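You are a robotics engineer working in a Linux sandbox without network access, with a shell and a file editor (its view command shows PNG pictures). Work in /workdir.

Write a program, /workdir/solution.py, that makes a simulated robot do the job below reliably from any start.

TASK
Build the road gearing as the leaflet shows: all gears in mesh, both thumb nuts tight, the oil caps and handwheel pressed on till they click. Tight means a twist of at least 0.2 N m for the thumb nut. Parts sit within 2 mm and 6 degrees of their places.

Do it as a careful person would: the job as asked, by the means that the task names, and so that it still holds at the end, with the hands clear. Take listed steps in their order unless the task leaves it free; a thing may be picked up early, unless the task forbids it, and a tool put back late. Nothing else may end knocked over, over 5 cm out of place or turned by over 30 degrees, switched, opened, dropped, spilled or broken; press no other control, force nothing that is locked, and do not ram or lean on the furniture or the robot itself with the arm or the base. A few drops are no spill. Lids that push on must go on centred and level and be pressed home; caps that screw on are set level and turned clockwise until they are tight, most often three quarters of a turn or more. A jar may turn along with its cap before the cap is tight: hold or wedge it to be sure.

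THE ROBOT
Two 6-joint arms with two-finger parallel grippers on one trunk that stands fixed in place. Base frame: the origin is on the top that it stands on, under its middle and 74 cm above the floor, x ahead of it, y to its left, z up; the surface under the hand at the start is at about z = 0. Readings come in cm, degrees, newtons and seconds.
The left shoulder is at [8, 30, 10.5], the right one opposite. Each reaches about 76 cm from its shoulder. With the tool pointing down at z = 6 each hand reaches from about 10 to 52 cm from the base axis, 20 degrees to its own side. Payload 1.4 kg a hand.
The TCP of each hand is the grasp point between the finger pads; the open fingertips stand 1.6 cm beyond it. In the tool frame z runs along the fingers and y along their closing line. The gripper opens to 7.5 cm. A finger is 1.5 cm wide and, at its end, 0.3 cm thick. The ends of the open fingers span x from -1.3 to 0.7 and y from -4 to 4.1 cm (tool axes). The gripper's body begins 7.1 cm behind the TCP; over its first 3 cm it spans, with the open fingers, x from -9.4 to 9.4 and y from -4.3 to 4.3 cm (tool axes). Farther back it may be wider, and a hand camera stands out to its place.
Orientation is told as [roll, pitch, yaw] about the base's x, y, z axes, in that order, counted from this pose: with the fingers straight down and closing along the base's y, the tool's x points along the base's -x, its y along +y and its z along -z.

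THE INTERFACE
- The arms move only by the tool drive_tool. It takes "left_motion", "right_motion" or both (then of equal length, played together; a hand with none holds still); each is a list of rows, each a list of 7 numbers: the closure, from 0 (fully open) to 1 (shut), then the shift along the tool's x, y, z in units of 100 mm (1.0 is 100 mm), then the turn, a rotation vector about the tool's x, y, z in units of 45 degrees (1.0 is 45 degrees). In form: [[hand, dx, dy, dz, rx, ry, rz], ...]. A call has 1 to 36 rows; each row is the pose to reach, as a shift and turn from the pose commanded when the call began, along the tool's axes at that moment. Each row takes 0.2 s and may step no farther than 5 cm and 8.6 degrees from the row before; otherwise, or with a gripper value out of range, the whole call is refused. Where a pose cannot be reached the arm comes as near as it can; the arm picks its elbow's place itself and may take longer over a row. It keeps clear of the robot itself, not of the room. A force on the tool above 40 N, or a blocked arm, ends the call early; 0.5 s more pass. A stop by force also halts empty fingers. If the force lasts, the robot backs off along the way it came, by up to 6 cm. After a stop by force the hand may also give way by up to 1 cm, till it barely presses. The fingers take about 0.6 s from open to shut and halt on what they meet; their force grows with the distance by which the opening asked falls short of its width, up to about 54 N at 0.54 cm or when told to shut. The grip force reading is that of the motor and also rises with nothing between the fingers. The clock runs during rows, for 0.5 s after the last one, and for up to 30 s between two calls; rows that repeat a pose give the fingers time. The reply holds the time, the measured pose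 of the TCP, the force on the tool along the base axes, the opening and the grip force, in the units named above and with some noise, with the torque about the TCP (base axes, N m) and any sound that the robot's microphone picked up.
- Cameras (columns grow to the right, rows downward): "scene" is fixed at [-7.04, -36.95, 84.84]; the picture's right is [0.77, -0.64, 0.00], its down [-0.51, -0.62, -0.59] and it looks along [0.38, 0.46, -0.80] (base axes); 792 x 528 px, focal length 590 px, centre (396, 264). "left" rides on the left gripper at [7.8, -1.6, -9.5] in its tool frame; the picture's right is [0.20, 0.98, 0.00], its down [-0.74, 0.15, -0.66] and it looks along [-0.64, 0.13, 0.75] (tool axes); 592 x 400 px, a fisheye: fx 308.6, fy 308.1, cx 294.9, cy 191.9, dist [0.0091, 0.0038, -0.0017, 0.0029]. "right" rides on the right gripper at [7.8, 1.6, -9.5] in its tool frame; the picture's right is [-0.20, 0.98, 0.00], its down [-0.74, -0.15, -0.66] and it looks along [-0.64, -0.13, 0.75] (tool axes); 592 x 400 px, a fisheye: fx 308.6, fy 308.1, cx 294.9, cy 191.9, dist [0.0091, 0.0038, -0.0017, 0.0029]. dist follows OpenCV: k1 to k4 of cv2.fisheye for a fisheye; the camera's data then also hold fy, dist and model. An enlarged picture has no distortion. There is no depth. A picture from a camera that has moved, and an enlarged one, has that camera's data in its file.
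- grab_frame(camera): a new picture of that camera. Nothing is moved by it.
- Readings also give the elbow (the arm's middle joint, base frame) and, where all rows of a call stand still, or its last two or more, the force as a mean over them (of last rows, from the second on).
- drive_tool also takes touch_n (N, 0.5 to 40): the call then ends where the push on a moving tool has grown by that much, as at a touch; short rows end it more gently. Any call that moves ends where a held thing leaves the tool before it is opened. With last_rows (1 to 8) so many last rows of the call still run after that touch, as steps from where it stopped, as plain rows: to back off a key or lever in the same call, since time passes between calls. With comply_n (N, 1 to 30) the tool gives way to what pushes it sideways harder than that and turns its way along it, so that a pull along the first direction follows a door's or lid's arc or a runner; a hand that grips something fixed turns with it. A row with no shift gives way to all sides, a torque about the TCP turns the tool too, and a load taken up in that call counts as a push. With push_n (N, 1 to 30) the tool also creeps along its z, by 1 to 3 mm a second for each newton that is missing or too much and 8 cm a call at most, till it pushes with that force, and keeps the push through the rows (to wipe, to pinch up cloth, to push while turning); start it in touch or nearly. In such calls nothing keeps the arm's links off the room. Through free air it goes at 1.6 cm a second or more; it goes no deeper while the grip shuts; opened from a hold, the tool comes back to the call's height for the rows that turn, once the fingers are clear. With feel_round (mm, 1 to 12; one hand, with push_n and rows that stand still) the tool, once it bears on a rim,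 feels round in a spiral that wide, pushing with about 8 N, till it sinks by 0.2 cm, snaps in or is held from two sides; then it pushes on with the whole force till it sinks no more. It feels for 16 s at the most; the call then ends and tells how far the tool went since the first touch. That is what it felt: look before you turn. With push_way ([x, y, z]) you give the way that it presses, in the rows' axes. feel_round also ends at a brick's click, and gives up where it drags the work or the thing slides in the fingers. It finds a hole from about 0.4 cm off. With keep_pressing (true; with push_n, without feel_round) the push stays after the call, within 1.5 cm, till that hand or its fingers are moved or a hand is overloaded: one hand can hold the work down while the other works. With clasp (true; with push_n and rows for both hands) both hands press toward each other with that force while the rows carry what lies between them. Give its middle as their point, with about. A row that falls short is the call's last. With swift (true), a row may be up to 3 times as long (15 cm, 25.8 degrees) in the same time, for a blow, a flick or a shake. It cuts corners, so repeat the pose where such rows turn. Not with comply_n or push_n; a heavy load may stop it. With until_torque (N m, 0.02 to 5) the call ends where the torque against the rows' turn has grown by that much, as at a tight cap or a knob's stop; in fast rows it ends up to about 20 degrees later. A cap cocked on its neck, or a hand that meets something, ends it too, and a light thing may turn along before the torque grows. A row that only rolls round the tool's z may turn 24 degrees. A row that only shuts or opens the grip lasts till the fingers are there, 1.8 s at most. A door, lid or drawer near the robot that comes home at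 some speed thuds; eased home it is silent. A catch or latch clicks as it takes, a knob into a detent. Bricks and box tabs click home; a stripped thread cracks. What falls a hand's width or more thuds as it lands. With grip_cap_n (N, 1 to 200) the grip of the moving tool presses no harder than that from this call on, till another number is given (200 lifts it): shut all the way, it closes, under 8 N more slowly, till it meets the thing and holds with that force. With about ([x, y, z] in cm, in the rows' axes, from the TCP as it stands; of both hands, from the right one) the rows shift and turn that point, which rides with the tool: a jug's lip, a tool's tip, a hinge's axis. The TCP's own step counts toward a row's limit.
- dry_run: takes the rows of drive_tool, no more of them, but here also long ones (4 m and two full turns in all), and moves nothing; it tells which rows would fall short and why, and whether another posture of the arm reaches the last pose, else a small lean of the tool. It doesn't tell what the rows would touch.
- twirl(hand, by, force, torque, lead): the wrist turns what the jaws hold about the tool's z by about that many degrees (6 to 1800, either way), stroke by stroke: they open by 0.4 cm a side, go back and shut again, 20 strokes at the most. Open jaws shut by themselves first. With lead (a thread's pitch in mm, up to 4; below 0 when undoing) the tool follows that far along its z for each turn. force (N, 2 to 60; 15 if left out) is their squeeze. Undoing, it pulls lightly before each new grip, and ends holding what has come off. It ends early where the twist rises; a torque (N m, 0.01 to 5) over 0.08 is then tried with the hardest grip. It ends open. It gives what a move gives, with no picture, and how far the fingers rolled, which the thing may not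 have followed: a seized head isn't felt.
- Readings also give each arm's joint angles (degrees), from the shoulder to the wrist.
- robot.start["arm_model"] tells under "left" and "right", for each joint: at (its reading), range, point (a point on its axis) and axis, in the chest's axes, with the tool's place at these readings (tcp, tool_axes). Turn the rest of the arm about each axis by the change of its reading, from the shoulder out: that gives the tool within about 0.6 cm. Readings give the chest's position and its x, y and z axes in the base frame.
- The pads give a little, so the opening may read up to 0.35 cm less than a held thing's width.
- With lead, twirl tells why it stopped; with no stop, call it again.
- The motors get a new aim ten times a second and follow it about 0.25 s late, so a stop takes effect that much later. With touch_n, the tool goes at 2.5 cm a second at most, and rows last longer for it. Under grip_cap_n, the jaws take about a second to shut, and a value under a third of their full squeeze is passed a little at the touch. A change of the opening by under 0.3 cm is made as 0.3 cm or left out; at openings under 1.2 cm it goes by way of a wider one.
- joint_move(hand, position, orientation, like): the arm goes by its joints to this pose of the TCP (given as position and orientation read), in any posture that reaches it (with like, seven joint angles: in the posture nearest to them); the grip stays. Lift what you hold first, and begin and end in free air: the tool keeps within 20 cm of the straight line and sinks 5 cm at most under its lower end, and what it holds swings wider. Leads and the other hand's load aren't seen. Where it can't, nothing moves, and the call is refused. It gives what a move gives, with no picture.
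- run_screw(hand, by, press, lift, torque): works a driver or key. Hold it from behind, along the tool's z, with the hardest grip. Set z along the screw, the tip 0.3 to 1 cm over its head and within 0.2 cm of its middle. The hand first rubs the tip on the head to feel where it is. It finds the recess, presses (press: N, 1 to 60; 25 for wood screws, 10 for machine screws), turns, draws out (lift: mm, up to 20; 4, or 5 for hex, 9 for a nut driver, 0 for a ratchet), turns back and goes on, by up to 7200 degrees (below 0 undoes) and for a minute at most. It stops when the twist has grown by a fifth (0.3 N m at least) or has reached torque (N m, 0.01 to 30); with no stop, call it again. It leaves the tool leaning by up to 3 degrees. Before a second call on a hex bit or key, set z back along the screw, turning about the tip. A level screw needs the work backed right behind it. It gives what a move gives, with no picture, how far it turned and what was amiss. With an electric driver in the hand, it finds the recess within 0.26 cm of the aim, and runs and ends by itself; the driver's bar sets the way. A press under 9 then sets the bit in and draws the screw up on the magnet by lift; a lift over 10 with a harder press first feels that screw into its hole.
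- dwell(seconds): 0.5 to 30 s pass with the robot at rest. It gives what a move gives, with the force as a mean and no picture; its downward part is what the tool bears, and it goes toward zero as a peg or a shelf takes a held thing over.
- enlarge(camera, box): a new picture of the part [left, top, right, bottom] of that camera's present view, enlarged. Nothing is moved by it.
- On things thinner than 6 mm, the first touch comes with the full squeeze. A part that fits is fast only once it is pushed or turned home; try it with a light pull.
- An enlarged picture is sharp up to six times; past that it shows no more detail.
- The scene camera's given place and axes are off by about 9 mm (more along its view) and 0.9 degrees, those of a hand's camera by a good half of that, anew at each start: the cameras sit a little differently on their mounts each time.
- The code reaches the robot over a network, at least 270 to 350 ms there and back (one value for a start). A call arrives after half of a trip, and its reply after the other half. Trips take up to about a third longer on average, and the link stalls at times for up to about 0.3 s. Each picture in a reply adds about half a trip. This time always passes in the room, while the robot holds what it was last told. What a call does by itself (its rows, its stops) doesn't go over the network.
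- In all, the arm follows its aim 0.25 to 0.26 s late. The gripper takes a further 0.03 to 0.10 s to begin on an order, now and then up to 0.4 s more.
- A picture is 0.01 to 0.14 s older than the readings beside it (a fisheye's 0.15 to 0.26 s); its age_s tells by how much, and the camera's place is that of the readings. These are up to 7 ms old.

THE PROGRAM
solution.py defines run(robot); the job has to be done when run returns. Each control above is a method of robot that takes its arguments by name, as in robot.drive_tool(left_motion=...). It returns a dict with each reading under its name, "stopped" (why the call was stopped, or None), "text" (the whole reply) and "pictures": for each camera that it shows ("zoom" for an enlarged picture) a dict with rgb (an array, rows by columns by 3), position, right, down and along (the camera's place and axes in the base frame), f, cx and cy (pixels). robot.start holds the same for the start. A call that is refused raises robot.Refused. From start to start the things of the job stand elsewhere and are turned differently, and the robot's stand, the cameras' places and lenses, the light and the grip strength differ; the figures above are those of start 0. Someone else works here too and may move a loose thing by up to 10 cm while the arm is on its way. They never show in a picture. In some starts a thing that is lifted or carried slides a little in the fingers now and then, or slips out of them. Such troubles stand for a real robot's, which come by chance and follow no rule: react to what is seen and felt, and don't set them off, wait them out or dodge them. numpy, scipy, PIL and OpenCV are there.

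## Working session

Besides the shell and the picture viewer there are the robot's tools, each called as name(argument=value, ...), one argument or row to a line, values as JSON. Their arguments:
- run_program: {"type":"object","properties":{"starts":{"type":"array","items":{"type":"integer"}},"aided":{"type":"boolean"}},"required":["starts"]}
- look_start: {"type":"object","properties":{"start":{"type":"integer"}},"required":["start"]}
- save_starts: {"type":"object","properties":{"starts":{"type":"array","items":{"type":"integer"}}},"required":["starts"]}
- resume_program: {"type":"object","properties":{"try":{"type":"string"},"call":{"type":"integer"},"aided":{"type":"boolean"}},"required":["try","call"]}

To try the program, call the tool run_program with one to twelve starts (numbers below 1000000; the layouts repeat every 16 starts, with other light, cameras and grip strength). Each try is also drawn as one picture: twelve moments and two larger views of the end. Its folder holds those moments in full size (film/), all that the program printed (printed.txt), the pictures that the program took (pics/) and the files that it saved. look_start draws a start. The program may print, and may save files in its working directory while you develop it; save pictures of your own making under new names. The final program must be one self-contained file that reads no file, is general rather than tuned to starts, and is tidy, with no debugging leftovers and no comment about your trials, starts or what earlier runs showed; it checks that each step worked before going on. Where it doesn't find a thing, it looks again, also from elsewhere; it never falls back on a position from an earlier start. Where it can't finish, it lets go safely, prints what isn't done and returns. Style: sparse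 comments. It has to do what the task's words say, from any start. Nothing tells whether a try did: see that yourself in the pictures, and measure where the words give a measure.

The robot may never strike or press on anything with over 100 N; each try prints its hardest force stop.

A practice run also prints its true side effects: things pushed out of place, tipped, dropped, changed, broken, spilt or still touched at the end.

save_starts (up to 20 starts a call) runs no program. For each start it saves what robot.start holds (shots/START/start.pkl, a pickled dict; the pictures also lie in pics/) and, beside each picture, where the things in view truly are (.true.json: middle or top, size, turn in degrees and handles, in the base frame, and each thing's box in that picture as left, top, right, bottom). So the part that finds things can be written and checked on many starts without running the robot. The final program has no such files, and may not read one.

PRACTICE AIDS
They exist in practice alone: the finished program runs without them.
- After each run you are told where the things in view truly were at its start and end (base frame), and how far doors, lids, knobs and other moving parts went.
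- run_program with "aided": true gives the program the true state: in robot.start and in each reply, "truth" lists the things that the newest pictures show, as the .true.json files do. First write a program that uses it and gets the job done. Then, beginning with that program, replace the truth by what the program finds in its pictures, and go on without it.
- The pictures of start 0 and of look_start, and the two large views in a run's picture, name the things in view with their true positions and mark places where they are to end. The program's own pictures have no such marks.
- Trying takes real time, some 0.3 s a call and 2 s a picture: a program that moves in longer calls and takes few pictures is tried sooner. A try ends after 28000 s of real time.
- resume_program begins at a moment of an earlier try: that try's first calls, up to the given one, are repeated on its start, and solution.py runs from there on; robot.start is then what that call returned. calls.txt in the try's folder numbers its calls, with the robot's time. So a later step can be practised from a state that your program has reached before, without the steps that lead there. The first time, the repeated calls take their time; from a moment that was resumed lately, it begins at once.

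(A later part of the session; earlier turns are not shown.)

```bash
cd /workdir && cat exp/s7.py exp/s3.py exp/scn.py exp/lay.py; sed -n 1,140p runs/012_start3/log.txt | cut -c1-200
```

```text
from s3 import *
import sys
V = '-v' in sys.argv
if not V:
    import dev
    _l = dev.log
    dev.log = lambda *a: None if a[0].startswith(' ') else _l(*a)
ims = []; fails = []
import dev
W = [float(x) for a in sys.argv if a.startswith('-w') for x in a[2:].split(',')]; gs = []; gl = []
def nt(tag, chart, best, guesses):
    if tag == 'guess':
        v, kind, fit = chart, best, guesses; c = apply(fit.T, kind.middle)
        if any(norm(c[:2] - w) < 2.5 for w in np.reshape(W, (-1, 2))):
            im = overlay(v, [apply(fit.T, outline_of(kind, v)(fit.T).X)]); u = v.project(c).astype(int); r = int(v.scale(c) * max(2.2, kind.extent + .5))
            gs.append(cv2.resize(im[max(u[1] - r, 0):u[1] + r, max(u[0] - r, 0):u[0] + r], (230, 230))); gl.append(f'{kind.name[:9]} {fit.score:.2f}'); sheet(gs[-24:], 6, 'c', None, gl[-24:])
        return
    if best is None and guesses or '-all' in sys.argv and best:
        col = dict(red=(255, 0, 0), green=(0, 255, 0), yellow=(255, 255, 0), grey=(120, 160, 255), bright=(120, 120, 120), bare=(50, 50, 50))
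        im = sum(chart.shows[k][..., None] * np.array(c) for k, c in col.items()).clip(0, 255); im[~chart.seen] = (60, 0, 60)
        fails.append(np.hstack([cv2.resize(x.astype(np.uint8), (175, 175)) for x in (chart.rgb, im)])); labels.append(f'{s} {chart.middle[:2].round()}')
dev.note = nt; labels = []
for s in [int(a) for a in sys.argv[1:] if a[0] != '-'] or STARTS:
    R = Scene(s); t0 = time.time(); b = Bench(R); parts, y0 = truth_parts(R); print('== start', s)
    for a, q in zip(b.arms, R.Q):
        T = a.root @ joints_to_pose(q); a.reply = dict(a.reply, **{a.name + '_position': T[:3, 3], a.name + '_orientation': Rotation.from_matrix(T[:3, :3] @ DOWN).as_euler('xyz', degrees=True)})
    b.find_station(); b.find_furniture(); v = b.scene_view(); b.explore(v, b.scene_view)
    left = list(parts); bad = []; errs = []
    for p in b.parts:
        m = min(parts, key=lambda kT: norm(apply(kT[1], kT[0].middle) - p.centre)); d = p.centre - apply(m[1], m[0].middle)
        if norm(d) > 1.5: bad += [f'EXTRA {p.kind.name} {p.centre.round(1)}'] * (p.kind not in (WHEEL, CAP) or sum(x.kind is p.kind for x in b.parts) > KIT[p.kind]); continue
        left = [x for x in left if x is not m]; errs.append(norm(d))
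        if m[0] is not p.kind: bad.append(f'WRONG {p.kind.name} for {m[0].name}')
        elif norm(d) > 0.5 or p.kind is BRIDGE or (p.kind is PINION and lies(p.kind, p.T)): bad.append(f'{p.kind.name} off {d.round(2)} z-axis {p.T[:3, 2].round(2)}')
    print('  err', np.round([np.median(errs), max(errs)], 2), bad, 'not found', [(k.name, apply(T, k.middle).round(0)) for k, T in left], 'missing', [k.name for k in b.missing()], 'zooms', R.calls, 's', round(time.time() - t0))
    im = v.img.astype(np.uint8).copy()
    for so, col in ((b.furniture, (0, 255, 255)), (b.things(), (255, 0, 255))): cv2.drawContours(im, cv2.findContours(v.cover(so), cv2.RETR_LIST, cv2.CHAIN_APPROX_NONE)[0], -1, col, 1)
    ims.append(im)
if fails: sheet(fails[:24], 4, 'b', None, labels)
pickle.dump(ims, open('/tmp/ims.pkl', 'wb')); sheet(ims[:4], 2, 'a', (700, 467))
from s2 import *
TS = pickle.load(open('exp/scene_T.pkl', 'rb'))
def truth_parts(R):
    y0 = max(t['centre'][1] for t in R.truth if t['name'] == 'pillar') + 21.95; out = []
    for t in R.truth:
        k = KINDS_BY_NAME[t['name']]; c = np.add(t['centre'], [-25.5, -y0 - .05, 0])
        if any(n is k and norm(c - apply(T, n.middle)) < 0.8 for n, T in out): continue
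        if k is BRIDGE: T = pose(spin(EZ, (t['yaw'] + 90) * DEG), [c[0], c[1], t['foot_top_z'][0]])
        elif t['tilt'] > 20: T = pose(spin(EZ, t['yaw'] * DEG) @ spin(EY, t['tilt'] * DEG), c) @ pose(p=-k.middle)
        else: T = pose(p=[c[0], c[1], t['foot_top_z'][0]])
        out.append((k, T))
    return out, y0
if __name__ == '__main__':
    ims = []
    for s in STARTS:
        R = Scene(s); v = View(R.whole); v.T = TS[s]
        ch = Chart(v, [5, -5, 0], 50, 0.25); im = (ch.rgb * ch.seen[..., None]).astype(np.uint8)
        ims.append(np.ascontiguousarray(im.transpose(1, 0, 2)[::-1, ::-1]))
    sheet(ims, 4, 'a', (350, 350), STARTS)
import pickle, cv2, numpy as np
from lay import things
STARTS=(0,1,2,3,4,5,6,7,10,11,14,15)
def un(p): return dict(p,rgb=cv2.imdecode(p['rgb'],1))
class Scene:
    def __init__(self,s):
        D=pickle.load(open(f'/workdir/runs/016_start{s}/scene.pkl','rb')); d=D['views'][0]; self.Q=d['Q']
        self.start=dict(D['start'],pictures={c:un(p) for c,p in D['first'].items()}); self.whole=un(d['whole'])
        self.big=cv2.resize(self.whole['rgb'],None,fx=6,fy=6,interpolation=cv2.INTER_CUBIC)
        for (l,t,r,b),p in d['tiles']: self.big[6*t:6*b,6*l:6*r]=un(p)['rgb']
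        T={}
        for t in things(s)+d['reply']['truth']+D['start']['truth']: T[t['name'],round(t['centre'][0]),round(t['centre'][1])]=t
        self.truth=list(T.values()); self.calls=0
    def grab_frame(self,camera): return dict(pictures={'scene':self.whole})
    def enlarge(self,camera,box):
        l,t,r,b=box; k=min(792/(r-l),528/(b-t),99); w=self.whole; self.calls+=1
        im=cv2.resize(self.big[6*t:6*b,6*l:6*r],(round(k*(r-l)),round(k*(b-t))),interpolation=cv2.INTER_AREA if k<6 else cv2.INTER_CUBIC)
        return dict(pictures={'zoom':dict(w,rgb=im,f=w['f']*k,cx=(w['cx']-l)*k,cy=(w['cy']-t)*k)})
import json
def things(s):
    T={}
    for c in ('scene','left','right'):
        for t in json.load(open(f'/workdir/shots/{s}/pics/000_{c}.true.json'))['things']: T[(t['name'],tuple(t['centre']))]=t
    return list(T.values())
if __name__=='__main__':
    names=set()
    for s in range(16):
        L=things(s); names|={t['name'] for t in L}
        print(s,'; '.join(f"{t['name'][:6]}({t['centre'][0]:.0f},{t['centre'][1]:.0f})"+(f"t{t['tilt']}" if t.get('tilt') and t['name']!='oil cap' else '') for t in L if t['name'] not in('stub axle','pillar')))
    print(names)
    print([t for t in things(0) if t['name'] not in ('stub axle','pillar','oil cap','double gear')])
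[('stub axle', [9.0, -21.2, 3.6]), ('stub axle', [9.0, -25.4, 3.6]), ('stub axle', [9.0, -29.6, 3.6]), ('pinion shaft', [18.4, 0.4, 4.1]), ('short spacer', [-16.7, 1.8, 0.5]), ('tall spacer', [-1.2, 2
  sight True [-0.56, 0.26, 0.58] [-1.17, -0.19, -0.29]
   #0 sight  
  sight True [0.41, 0.56, -0.53] [-0.87, 1.38, 0.45]
   #1 sight  
  sight True [-0.2, -0.27, 0.37] [-0.18, -0.53, -0.22]
   #2 sight  
  sight True [-0.09, -0.0, 0.12] [0.32, 0.69, 0.11]
   #3 sight  
  sight True [0.16, -0.02, 0.05] [-0.04, 0.17, 0.42]
   #4 sight  
  sight True [0.12, -0.06, -0.06] [0.16, -0.1, 0.09]
   #5 sight  
  sight True [0.02, -0.01, -0.02] [-0.3, -0.05, 0.24]
   #6 sight  
fingers 0.99
  sight True [0.32, 0.46, 0.15] [-0.16, -0.37, 1.85]
   #7 sight  
  sight True [-0.5, -0.18, -0.04] [0.33, -0.1, -1.55]
   #8 sight  
  sight True [0.01, 0.42, 0.11] [0.37, -0.12, 1.02]
   #9 sight  
  sight True [0.14, -0.11, 0.05] [-0.04, 0.68, -0.68]
   #10 sight  
  sight True [-0.1, 0.01, 0.16] [-0.11, 0.1, -0.09]
   #11 sight  
  sight True [-0.07, 0.12, -0.16] [0.26, -0.08, -0.11]
   #12 sight  
  sight True [0.09, -0.05, 0.0] [0.13, 0.1, -0.06]
   #13 sight  
fingers 0.97
CHECKPOINT setup call 33 t 70.5
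MOUNT pinion shaft 8.14 left cost 0.23 G [-0.19, 0.0, 7.68] pitch -12.0 plan s 0.4 t 70.5
   #14 look pinion shaft 0.58
  descent None miss [0.06, -0.06, 0.23] F [0.9, -0.6, 0.3]
  gap 1.16 of 1.2 force 31.7 [0.0, -0.4, 0.6]
  lift None 1.16 [-1.0, 0.6, -2.8]
  sight True [-0.05, -0.02, -0.06] [0.31, -0.26, -0.07]
   #15 sight  
   #16 hold pinion shaft 0.67
  hold change [0.01, 0.01, 0.06] foot [0.03, 0.02, 0.06] tilt [-0.16, 0.36, 0.03] score 0.67
  at [-0.04, 0.07, 2.06]
  insert None foot [-0.08, 0.03, -0.03] up 1.55 F [0.8, -0.6, 2.4] M [0.06, 0.04, 0.01] gap 1.16
  sight True [-0.04, -0.08, -0.08] [0.33, -0.28, 0.03]
   #17 sight  
   #18 look pinion shaft 0.65
  placed [-0.01, -0.02, 0.01] axis [0.12, 0.03, 57.3] 0.65
CHECKPOINT 0 call 53 t 104.8
MOUNT stub axle 3.04 left cost 0.52 G [-0.29, 0.0, 6.16] pitch -18.0 plan s 1.9 t 104.8
   #19 look stub axle 0.64
  descent None miss [0.04, -0.11, 0.45] F [1.0, -0.5, -0.2]
  gap 1.09 of 1.2 force 27.3 [-1.0, 3.5, 0.2]
  lift None 1.09 [-0.2, 1.6, -1.3]
  sight True [0.03, -0.08, -0.02] [0.16, -0.24, 0.23]
   #20 sight  
   #21 hold stub axle 0.62
  hold change [0.13, 0.01, -0.09] foot [0.11, 0.03, -0.09] tilt [-0.26, -0.36, 0.08] score 0.62
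  at [0.06, 0.03, 2.09]
  insert None foot [-0.09, -0.02, -0.06] up 1.6 F [-0.5, -0.5, 2.6] M [0.06, 0.03, 0.0] gap 1.09
  sight True [-0.0, -0.06, -0.03] [0.11, -0.26, 0.15]
   #22 sight  
   #23 look stub axle 0.55
  placed [0.03, 0.01, 0.0] axis [-0.5, 0.05, 57.29] 0.55
CHECKPOINT 1 call 72 t 136.4
MOUNT stub axle -2.05 right cost 0.24 G [-0.19, 0.0, 6.18] pitch -12.0 plan s 1.2 t 136.4
   #24 look stub axle 0.6
  descent None miss [0.03, 0.02, -0.01] F [-0.2, 0.0, 0.1]
  gap 1.09 of 1.2 force 27.0 [0.9, 0.0, 0.1]
  lift None 1.09 [-0.8, -0.1, -0.4]
  sight True [0.04, -0.12, -0.09] [0.42, 0.19, 0.13]
   #25 sight  
   #26 hold stub axle 0.67
  hold change [-0.07, 0.01, 0.15] foot [-0.07, 0.0, 0.15] tilt [0.13, 0.03, -0.03] score 0.67
  at [0.05, -0.13, 1.95]
  insert None foot [0.04, 0.03, 0.09] up 1.6 F [0.8, 0.7, 2.5] M [-0.01, 0.07, -0.04] gap 1.09
  sight True [0.03, -0.07, -0.07] [0.37, 0.25, 0.05]
   #27 sight  
   #28 look stub axle 0.64
  placed [-0.03, 0.02, 0.08] axis [-0.11, -0.05, 57.3] 0.64
CHECKPOINT 2 call 91 t 169.7
MOUNT stub axle -7.15 right cost 0.22 G [0.12, 0.0, 6.19] pitch 6.0 plan s 0.6 t 169.7
   #29 look stub axle 0.5
  descent None miss [0.09, 0.08, 0.15] F [-0.3, 0.3, 0.4]
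  gap 1.12 of 1.2 force 26.6 [-2.7, -0.9, -0.5]
  lift None 1.12 [0.5, 0.7, -1.6]
  sight True [-0.0, -0.03, 0.0] [0.05, 0.51, 0.26]
   #30 sight  
   #31 hold stub axle 0.57
  hold change [-0.16, 0.01, 0.12] foot [-0.14, -0.0, 0.12] tilt [0.24, 0.33, 0.02] score 0.57
  at [0.09, 0.04, 1.98]
  insert None foot [0.07, 0.12, 0.05] up 1.6 F [0.0, 0.5, 1.9] M [0.02, 0.03, 0.03] gap 1.12
  sight True [-0.12, -0.07, 0.0] [0.09, 0.52, 0.08]
   #32 sight  
   #33 look stub axle 0.63
  placed [-0.03, -0.04, 0.05] axis [-0.28, 0.04, 57.3] 0.63
CHECKPOINT 3 call 109 t 198.9
MOUNT short spacer -2.05 left cost 1.09 G [0.02, 0.0, 2.27] pitch -0.0 plan s 0.2 t 198.9
   #34 look short spacer 0.69
  descent None miss [0.1, 0.04, -0.02] F [0.6, -0.6, 0.7]
  gap 1.85 of 2 force 32.2 [0.0, -0.6, 0.9]
  lift None 1.85 [0.2, -0.4, -0.6]
  sight True [-0.06, -0.07, -0.06] [0.19, -0.11, -0.07]
   #35 sight  
   #36 hold short spacer 0.64
  hold change [0.0, 0.0, -0.03] foot [0.0, 0.0, -0.03] tilt [0.04, 0.09, 0.0] score 0.64
  at [0.0, 0.16, 5.41]
  insert None foot [0.01, -0.04, 0.0] up 4.9 F [0.2, -0.2, 2.4] M [0.03, 0.01, 0.01] gap 1.85
  sight True [-0.13, -0.09, -0.08] [0.13, -0.12, -0.17]
   #37 sight  
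   #38 look short spacer 0.6
  placed [0.06, 0.06, 0.02] axis [0.03, 0.07, 57.3] 0.6
CHECKPOINT 4 call 129 t 238.1
MOUNT tall spacer -7.15 left cost 0.29 G [0.02, 0.0, 2.2] pitch -0.0 plan s 0.2 t 238.1
   #39 look tall spacer 0.68
  descent None miss [0.03, -0.04, 0.08] F [-0.5, -0.2, 0.3]
  gap 1.88 of 2 force 26.4 [-0.1, -0.8, 0.8]
  lift None 1.88 [-0.3, -0.7, -1.4]
  sight True [0.08, -0.06, 0.13] [0.1, 0.53, -0.16]
   #40 sight  
   #41 hold tall spacer 0.66
  hold change [0.06, 0.0, 0.04] foot [0.06, 0.0, 0.04] tilt [-0.02, -0.12, -0.0] score 0.66
  at [0.02, 0.0, 5.41]
  insert None foot [0.06, -0.01, -0.03] up 4.9 F [-0.3, -0.2, -0.5] M [0.01, -0.01, -0.02] gap 1.88
  sight True [0.05, -0.07, 0.14] [0.08, 0.65, -0.08]
   #42 sight  
   #43 look tall spacer 0.65
  placed [-0.07, -0.07, -0.01] axis [-0.4, 0.01, 57.29] 0.65
CHECKPOINT 5 call 148 t 274.9
MOUNT double gear 3.04 left cost 0.06 G [-0.08, 0.0, 3.88] pitch -6.0 plan s 0.2 t 274.9
   #44 look double gear 0.67
  descent None miss [0.08, 0.0, 0.13] F [0.0, 0.6, 0.5]
  gap 1.95 of 2 force 26.7 [0.3, 0.9, 0.3]
  lift None 1.95 [-0.1, 0.4, -3.6]
  sight True [-0.01, -0.05, -0.05] [0.01, -0.19, -0.07]
   #45 sight  
   #46 hold double gear 0.64
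  hold change [-0.1, 0.02, 0.12] foot [-0.1, 0.03, 0.12] tilt [-0.23, 0.32, 0.02] score 0.64
  at [-0.05, 0.05, 5.35]
  insert None foot [-0.04, -0.01, -0.17] up 4.9 F [-0.1, 0.0, -0.9] M [0.0, 0.05, 0.02] gap 1.95
  sight True [-0.08, -0.01, -0.06] [0.08, -0.15, -0.19]
```

```bash
cd /workdir && sed -n 140,260p runs/012_start3/log.txt | cut -c1-200; for s in 2 7 13; do echo == $s; grep -A25 'MOUNT bearing' runs/012_start$s/log.txt | cut -c1-200; done
```

```text
  sight True [-0.08, -0.01, -0.06] [0.08, -0.15, -0.19]
   #47 sight  
   #48 look double gear 0.67
  placed [0.07, 0.05, -0.18] axis [0.49, -0.11, 57.29] 0.67
  phase -10.0 0.34
CHECKPOINT 6 call 167 t 308.3
MOUNT double gear -2.05 left cost 2.7 G [0.12, 0.0, 3.87] pitch 6.0 plan s 0.1 t 308.3
   #49 look double gear 0.66
  descent None miss [-0.02, 0.03, -0.02] F [0.4, 0.5, 1.3]
  gap 1.95 of 2 force 26.6 [0.2, -0.9, 1.4]
  lift None 1.95 [-0.3, 0.2, -3.5]
  sight True [-0.05, -0.03, 0.11] [0.13, 0.3, 0.02]
   #50 sight  
   #51 hold double gear 0.63
  hold change [0.14, -0.0, -0.14] foot [0.17, -0.01, -0.13] tilt [0.2, 0.84, 0.02] score 0.63
  at [0.0, -0.03, 4.28]
  insert None foot [0.02, 0.05, -0.08] up 3.9 F [-0.6, 0.1, 0.1] M [0.02, 0.04, -0.01] gap 1.95
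  sight True [0.03, -0.05, 0.12] [0.17, 0.34, -0.07]
   #52 sight  
   #53 look double gear 0.62
  placed [-0.04, -0.03, -0.08] axis [-0.84, -0.53, 57.29] 0.62
  phase -8.75 0.39
CHECKPOINT 7 call 187 t 343.7
MOUNT final drive gear -7.15 right cost 0.52 G [-0.29, 0.0, 2.76] pitch -18.0 plan s 0.3 t 343.7
   #54 look final drive gear 0.65
  descent None miss [-0.08, -0.03, -0.08] F [0.6, 2.3, 1.2]
  gap 2.15 of 2.2 force 27.9 [-0.7, -0.5, -0.6]
  lift None 2.15 [-0.1, -1.2, -3.2]
  sight True [0.12, 0.08, -0.07] [0.12, -0.01, -0.11]
   #55 sight  
   #56 hold final drive gear 0.54
  hold change [-0.04, 0.01, 0.02] foot [-0.04, 0.01, 0.01] tilt [-0.0, 0.28, 0.0] score 0.54
  at [-0.1, 0.18, 3.36]
  insert None foot [-0.03, 0.01, -0.08] up 2.9 F [-0.6, 0.8, 1.1] M [0.0, 0.04, 0.03] gap 2.15
  sight False [0.12, 0.08, -0.07] [0.12, -0.01, -0.11]
   #57 sight  
   #58 look final drive gear 0.63
  placed [-0.04, -0.05, -0.07] axis [0.18, 0.07, 57.3] 0.63
CHECKPOINT 8 call 207 t 383.9
MOUNT pillar 12.46 left cost 0.52 G [-0.29, 0.0, 4.96] pitch -18.0 plan s 0.8 t 383.9
   #59 look pillar 0.65
  descent None miss [0.05, 0.11, -0.28] F [2.0, -2.8, 0.5]
  gap 1.49 of 1.6 force 25.6 [0.0, 0.0, -0.7]
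  lift None 1.49 [-1.2, 1.2, -0.9]
  sight True [0.0, -0.19, -0.03] [0.29, -0.04, -0.04]
   #60 sight  
   #61 hold pillar 0.68
  hold change [0.2, 0.01, -0.27] foot [0.19, 0.0, -0.26] tilt [0.09, -0.2, -0.03] score 0.68
  at [-0.11, -0.0, 7.41]
  insert None foot [0.04, 0.0, -0.16] up 6.94 F [-0.9, -0.1, 1.6] M [0.01, 0.02, -0.01] gap 1.49
  sight False [0.0, -0.19, -0.03] [0.29, -0.04, -0.04]
   #62 sight  
   #63 look pillar 0.63
  placed [0.07, -0.02, -0.09] axis [0.13, -0.09, 57.3] 0.63
CHECKPOINT 9 call 227 t 424.5
MOUNT pillar -12.66 right cost 0.4 G [-0.19, 0.0, 4.98] pitch -12.0 plan s 0.4 t 424.5
   #64 look pillar 0.72
  descent None miss [0.02, 0.09, 0.11] F [0.1, 0.1, 0.5]
  gap 1.52 of 1.6 force 26.0 [0.3, 0.0, 0.7]
  lift None 1.52 [-1.3, -0.7, -2.7]
  sight True [-0.03, -0.01, -0.14] [0.19, -0.04, -0.01]
   #65 sight  
   #66 hold pillar 0.58
  hold change [0.09, 0.01, 0.22] foot [0.1, 0.01, 0.22] tilt [0.04, 0.05, -0.01] score 0.58
  at [0.02, 0.03, 7.47]
  insert None foot [0.02, 0.14, -0.01] up 6.94 F [-0.1, 0.1, 2.2] M [-0.01, 0.01, 0.02] gap 1.52
  sight True [-0.05, -0.02, -0.14] [0.14, -0.07, -0.04]
   #67 sight  
   #68 look pillar 0.66
  placed [-0.0, 0.02, 0.08] axis [0.1, -0.18, 57.3] 0.66
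CHECKPOINT 10 call 246 t 459.2
MOUNT bearing bridge 0 left cost 0.39 G [-0.0, 0.6, 1.8] pitch -0.0 plan s 0.1 t 459.2
   #69 look bearing bridge 0.58
  descent None miss [0.07, 0.07, 0.06] F [0.4, 0.5, 0.7]
  gap 2.38 of 2.4 force 26.6 [-0.4, 0.1, 1.1]
  lift None 2.38 [-0.5, 0.9, -4.3]
  sight False [0.0, 0.0, 0.0] [0.0, 0.0, 0.0]
   #70 sight  
   #71 hold bearing bridge 0.47
  hold change [0.14, -0.01, 0.09] foot [0.14, -0.01, 0.09] tilt [0.03, -0.32, -0.0] score 0.47
  at [0.1, -0.05, 2.83]
  insert None foot [-0.0, 0.07, -0.12] up 2.35 F [0.6, -1.0, -3.1] M [-0.09, 0.01, 0.02] gap 2.38
  sight True [0.02, 0.04, 0.02] [-0.2, 0.0, -0.05]
   #72 sight  
   #73 look bearing bridge 0.47
  placed [0.02, -0.02, -0.07] axis [0.44, 0.26, 57.29] 0.47
CHECKPOINT 11 call 265 t 492.6
== 2
MOUNT bearing bridge 0 left cost 0.51 G [-0.0, 0.71, 1.78] pitch -0.0 plan s 0.1 t 444.1
   #69 look bearing bridge 0.56
  descent None miss [0.17, -0.06, 0.05] F [-0.7, -0.3, 0.3]
  gap 2.38 of 2.4 force 30.8 [0.3, -1.2, 0.2]
  lift None 2.38 [0.4, 0.0, -3.9]
  sight False [0.0, 0.0, 0.0] [0.0, 0.0, 0.0]
   #70 sight  
   #71 hold bearing bridge 0.45
  hold change [-0.01, 0.02, 0.12] foot [-0.01, 0.02, 0.12] tilt [-0.15, -0.38, 0.03] score 0.45
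  at [0.02, 0.08, 2.75]
  insert stopped in row 8 (left hand): the force on the tool changed by as much as was asked; the commanded pose now lies on the row's line, as far along as the tool got foot [-0.02, -0.13, 1.01] up 2
  sight False [0.0, 0.0, 0.0] [0.0, 0.0, 0.0]
   #72 sight  
   #73 stuck  
  sight False [0.0, 0.0, 0.0] [0.0, 0.0, 0.0]
   #74 sight  
   #75 hold bearing bridge 0.49
  hold change [-0.02, -0.04, -0.0] foot [-0.04, -0.04, 0.0] tilt [0.02, -2.22, 0.01] score 0.49
  at [-0.03, 0.06, 2.62]
  insert stopped in row 9 (left hand): the force on the tool changed by as much as was asked; the commanded pose now lies on the row's line, as far along as the tool got foot [0.08, -0.13, 0.99] up 2.
  sight False [0.0, 0.0, 0.0] [0.0, 0.0, 0.0]
   #76 sight  
   #77 stuck  
  sight False [0.0, 0.0, 0.0] [0.0, 0.0, 0.0]
   #78 sight  
   #79 hold bearing bridge 0.49
== 7
== 13
MOUNT bearing bridge 0 left cost 0.39 G [-0.0, 0.6, 1.8] pitch -0.0 plan s 0.1 t 464.8
   #73 look bearing bridge 0.58
  descent None miss [0.04, -0.02, 0.13] F [0.0, 0.5, 0.9]
  gap 2.4 of 2.4 force 29.0 [0.0, -0.9, 0.3]
  lift None 2.4 [0.0, 0.3, -4.8]
  sight False [0.0, 0.0, 0.0] [0.0, 0.0, 0.0]
   #74 sight  
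   #75 hold bearing bridge 0.48
  hold change [-0.13, 0.02, 0.05] foot [-0.13, 0.02, 0.05] tilt [-0.05, -0.19, 0.0] score 0.48
  at [0.04, -0.11, 2.87]
  insert None foot [0.01, 0.01, -0.1] up 2.35 F [0.0, -0.5, -0.8] M [0.06, 0.0, 0.05] gap 2.4
  sight True [-0.03, 0.09, -0.07] [-0.21, -0.07, -0.12]
   #76 sight  
   #77 look bearing bridge 0.48
  placed [0.01, 0.01, -0.16] axis [0.02, 0.6, 57.29] 0.48
CHECKPOINT 11 call 268 t 499.3
```

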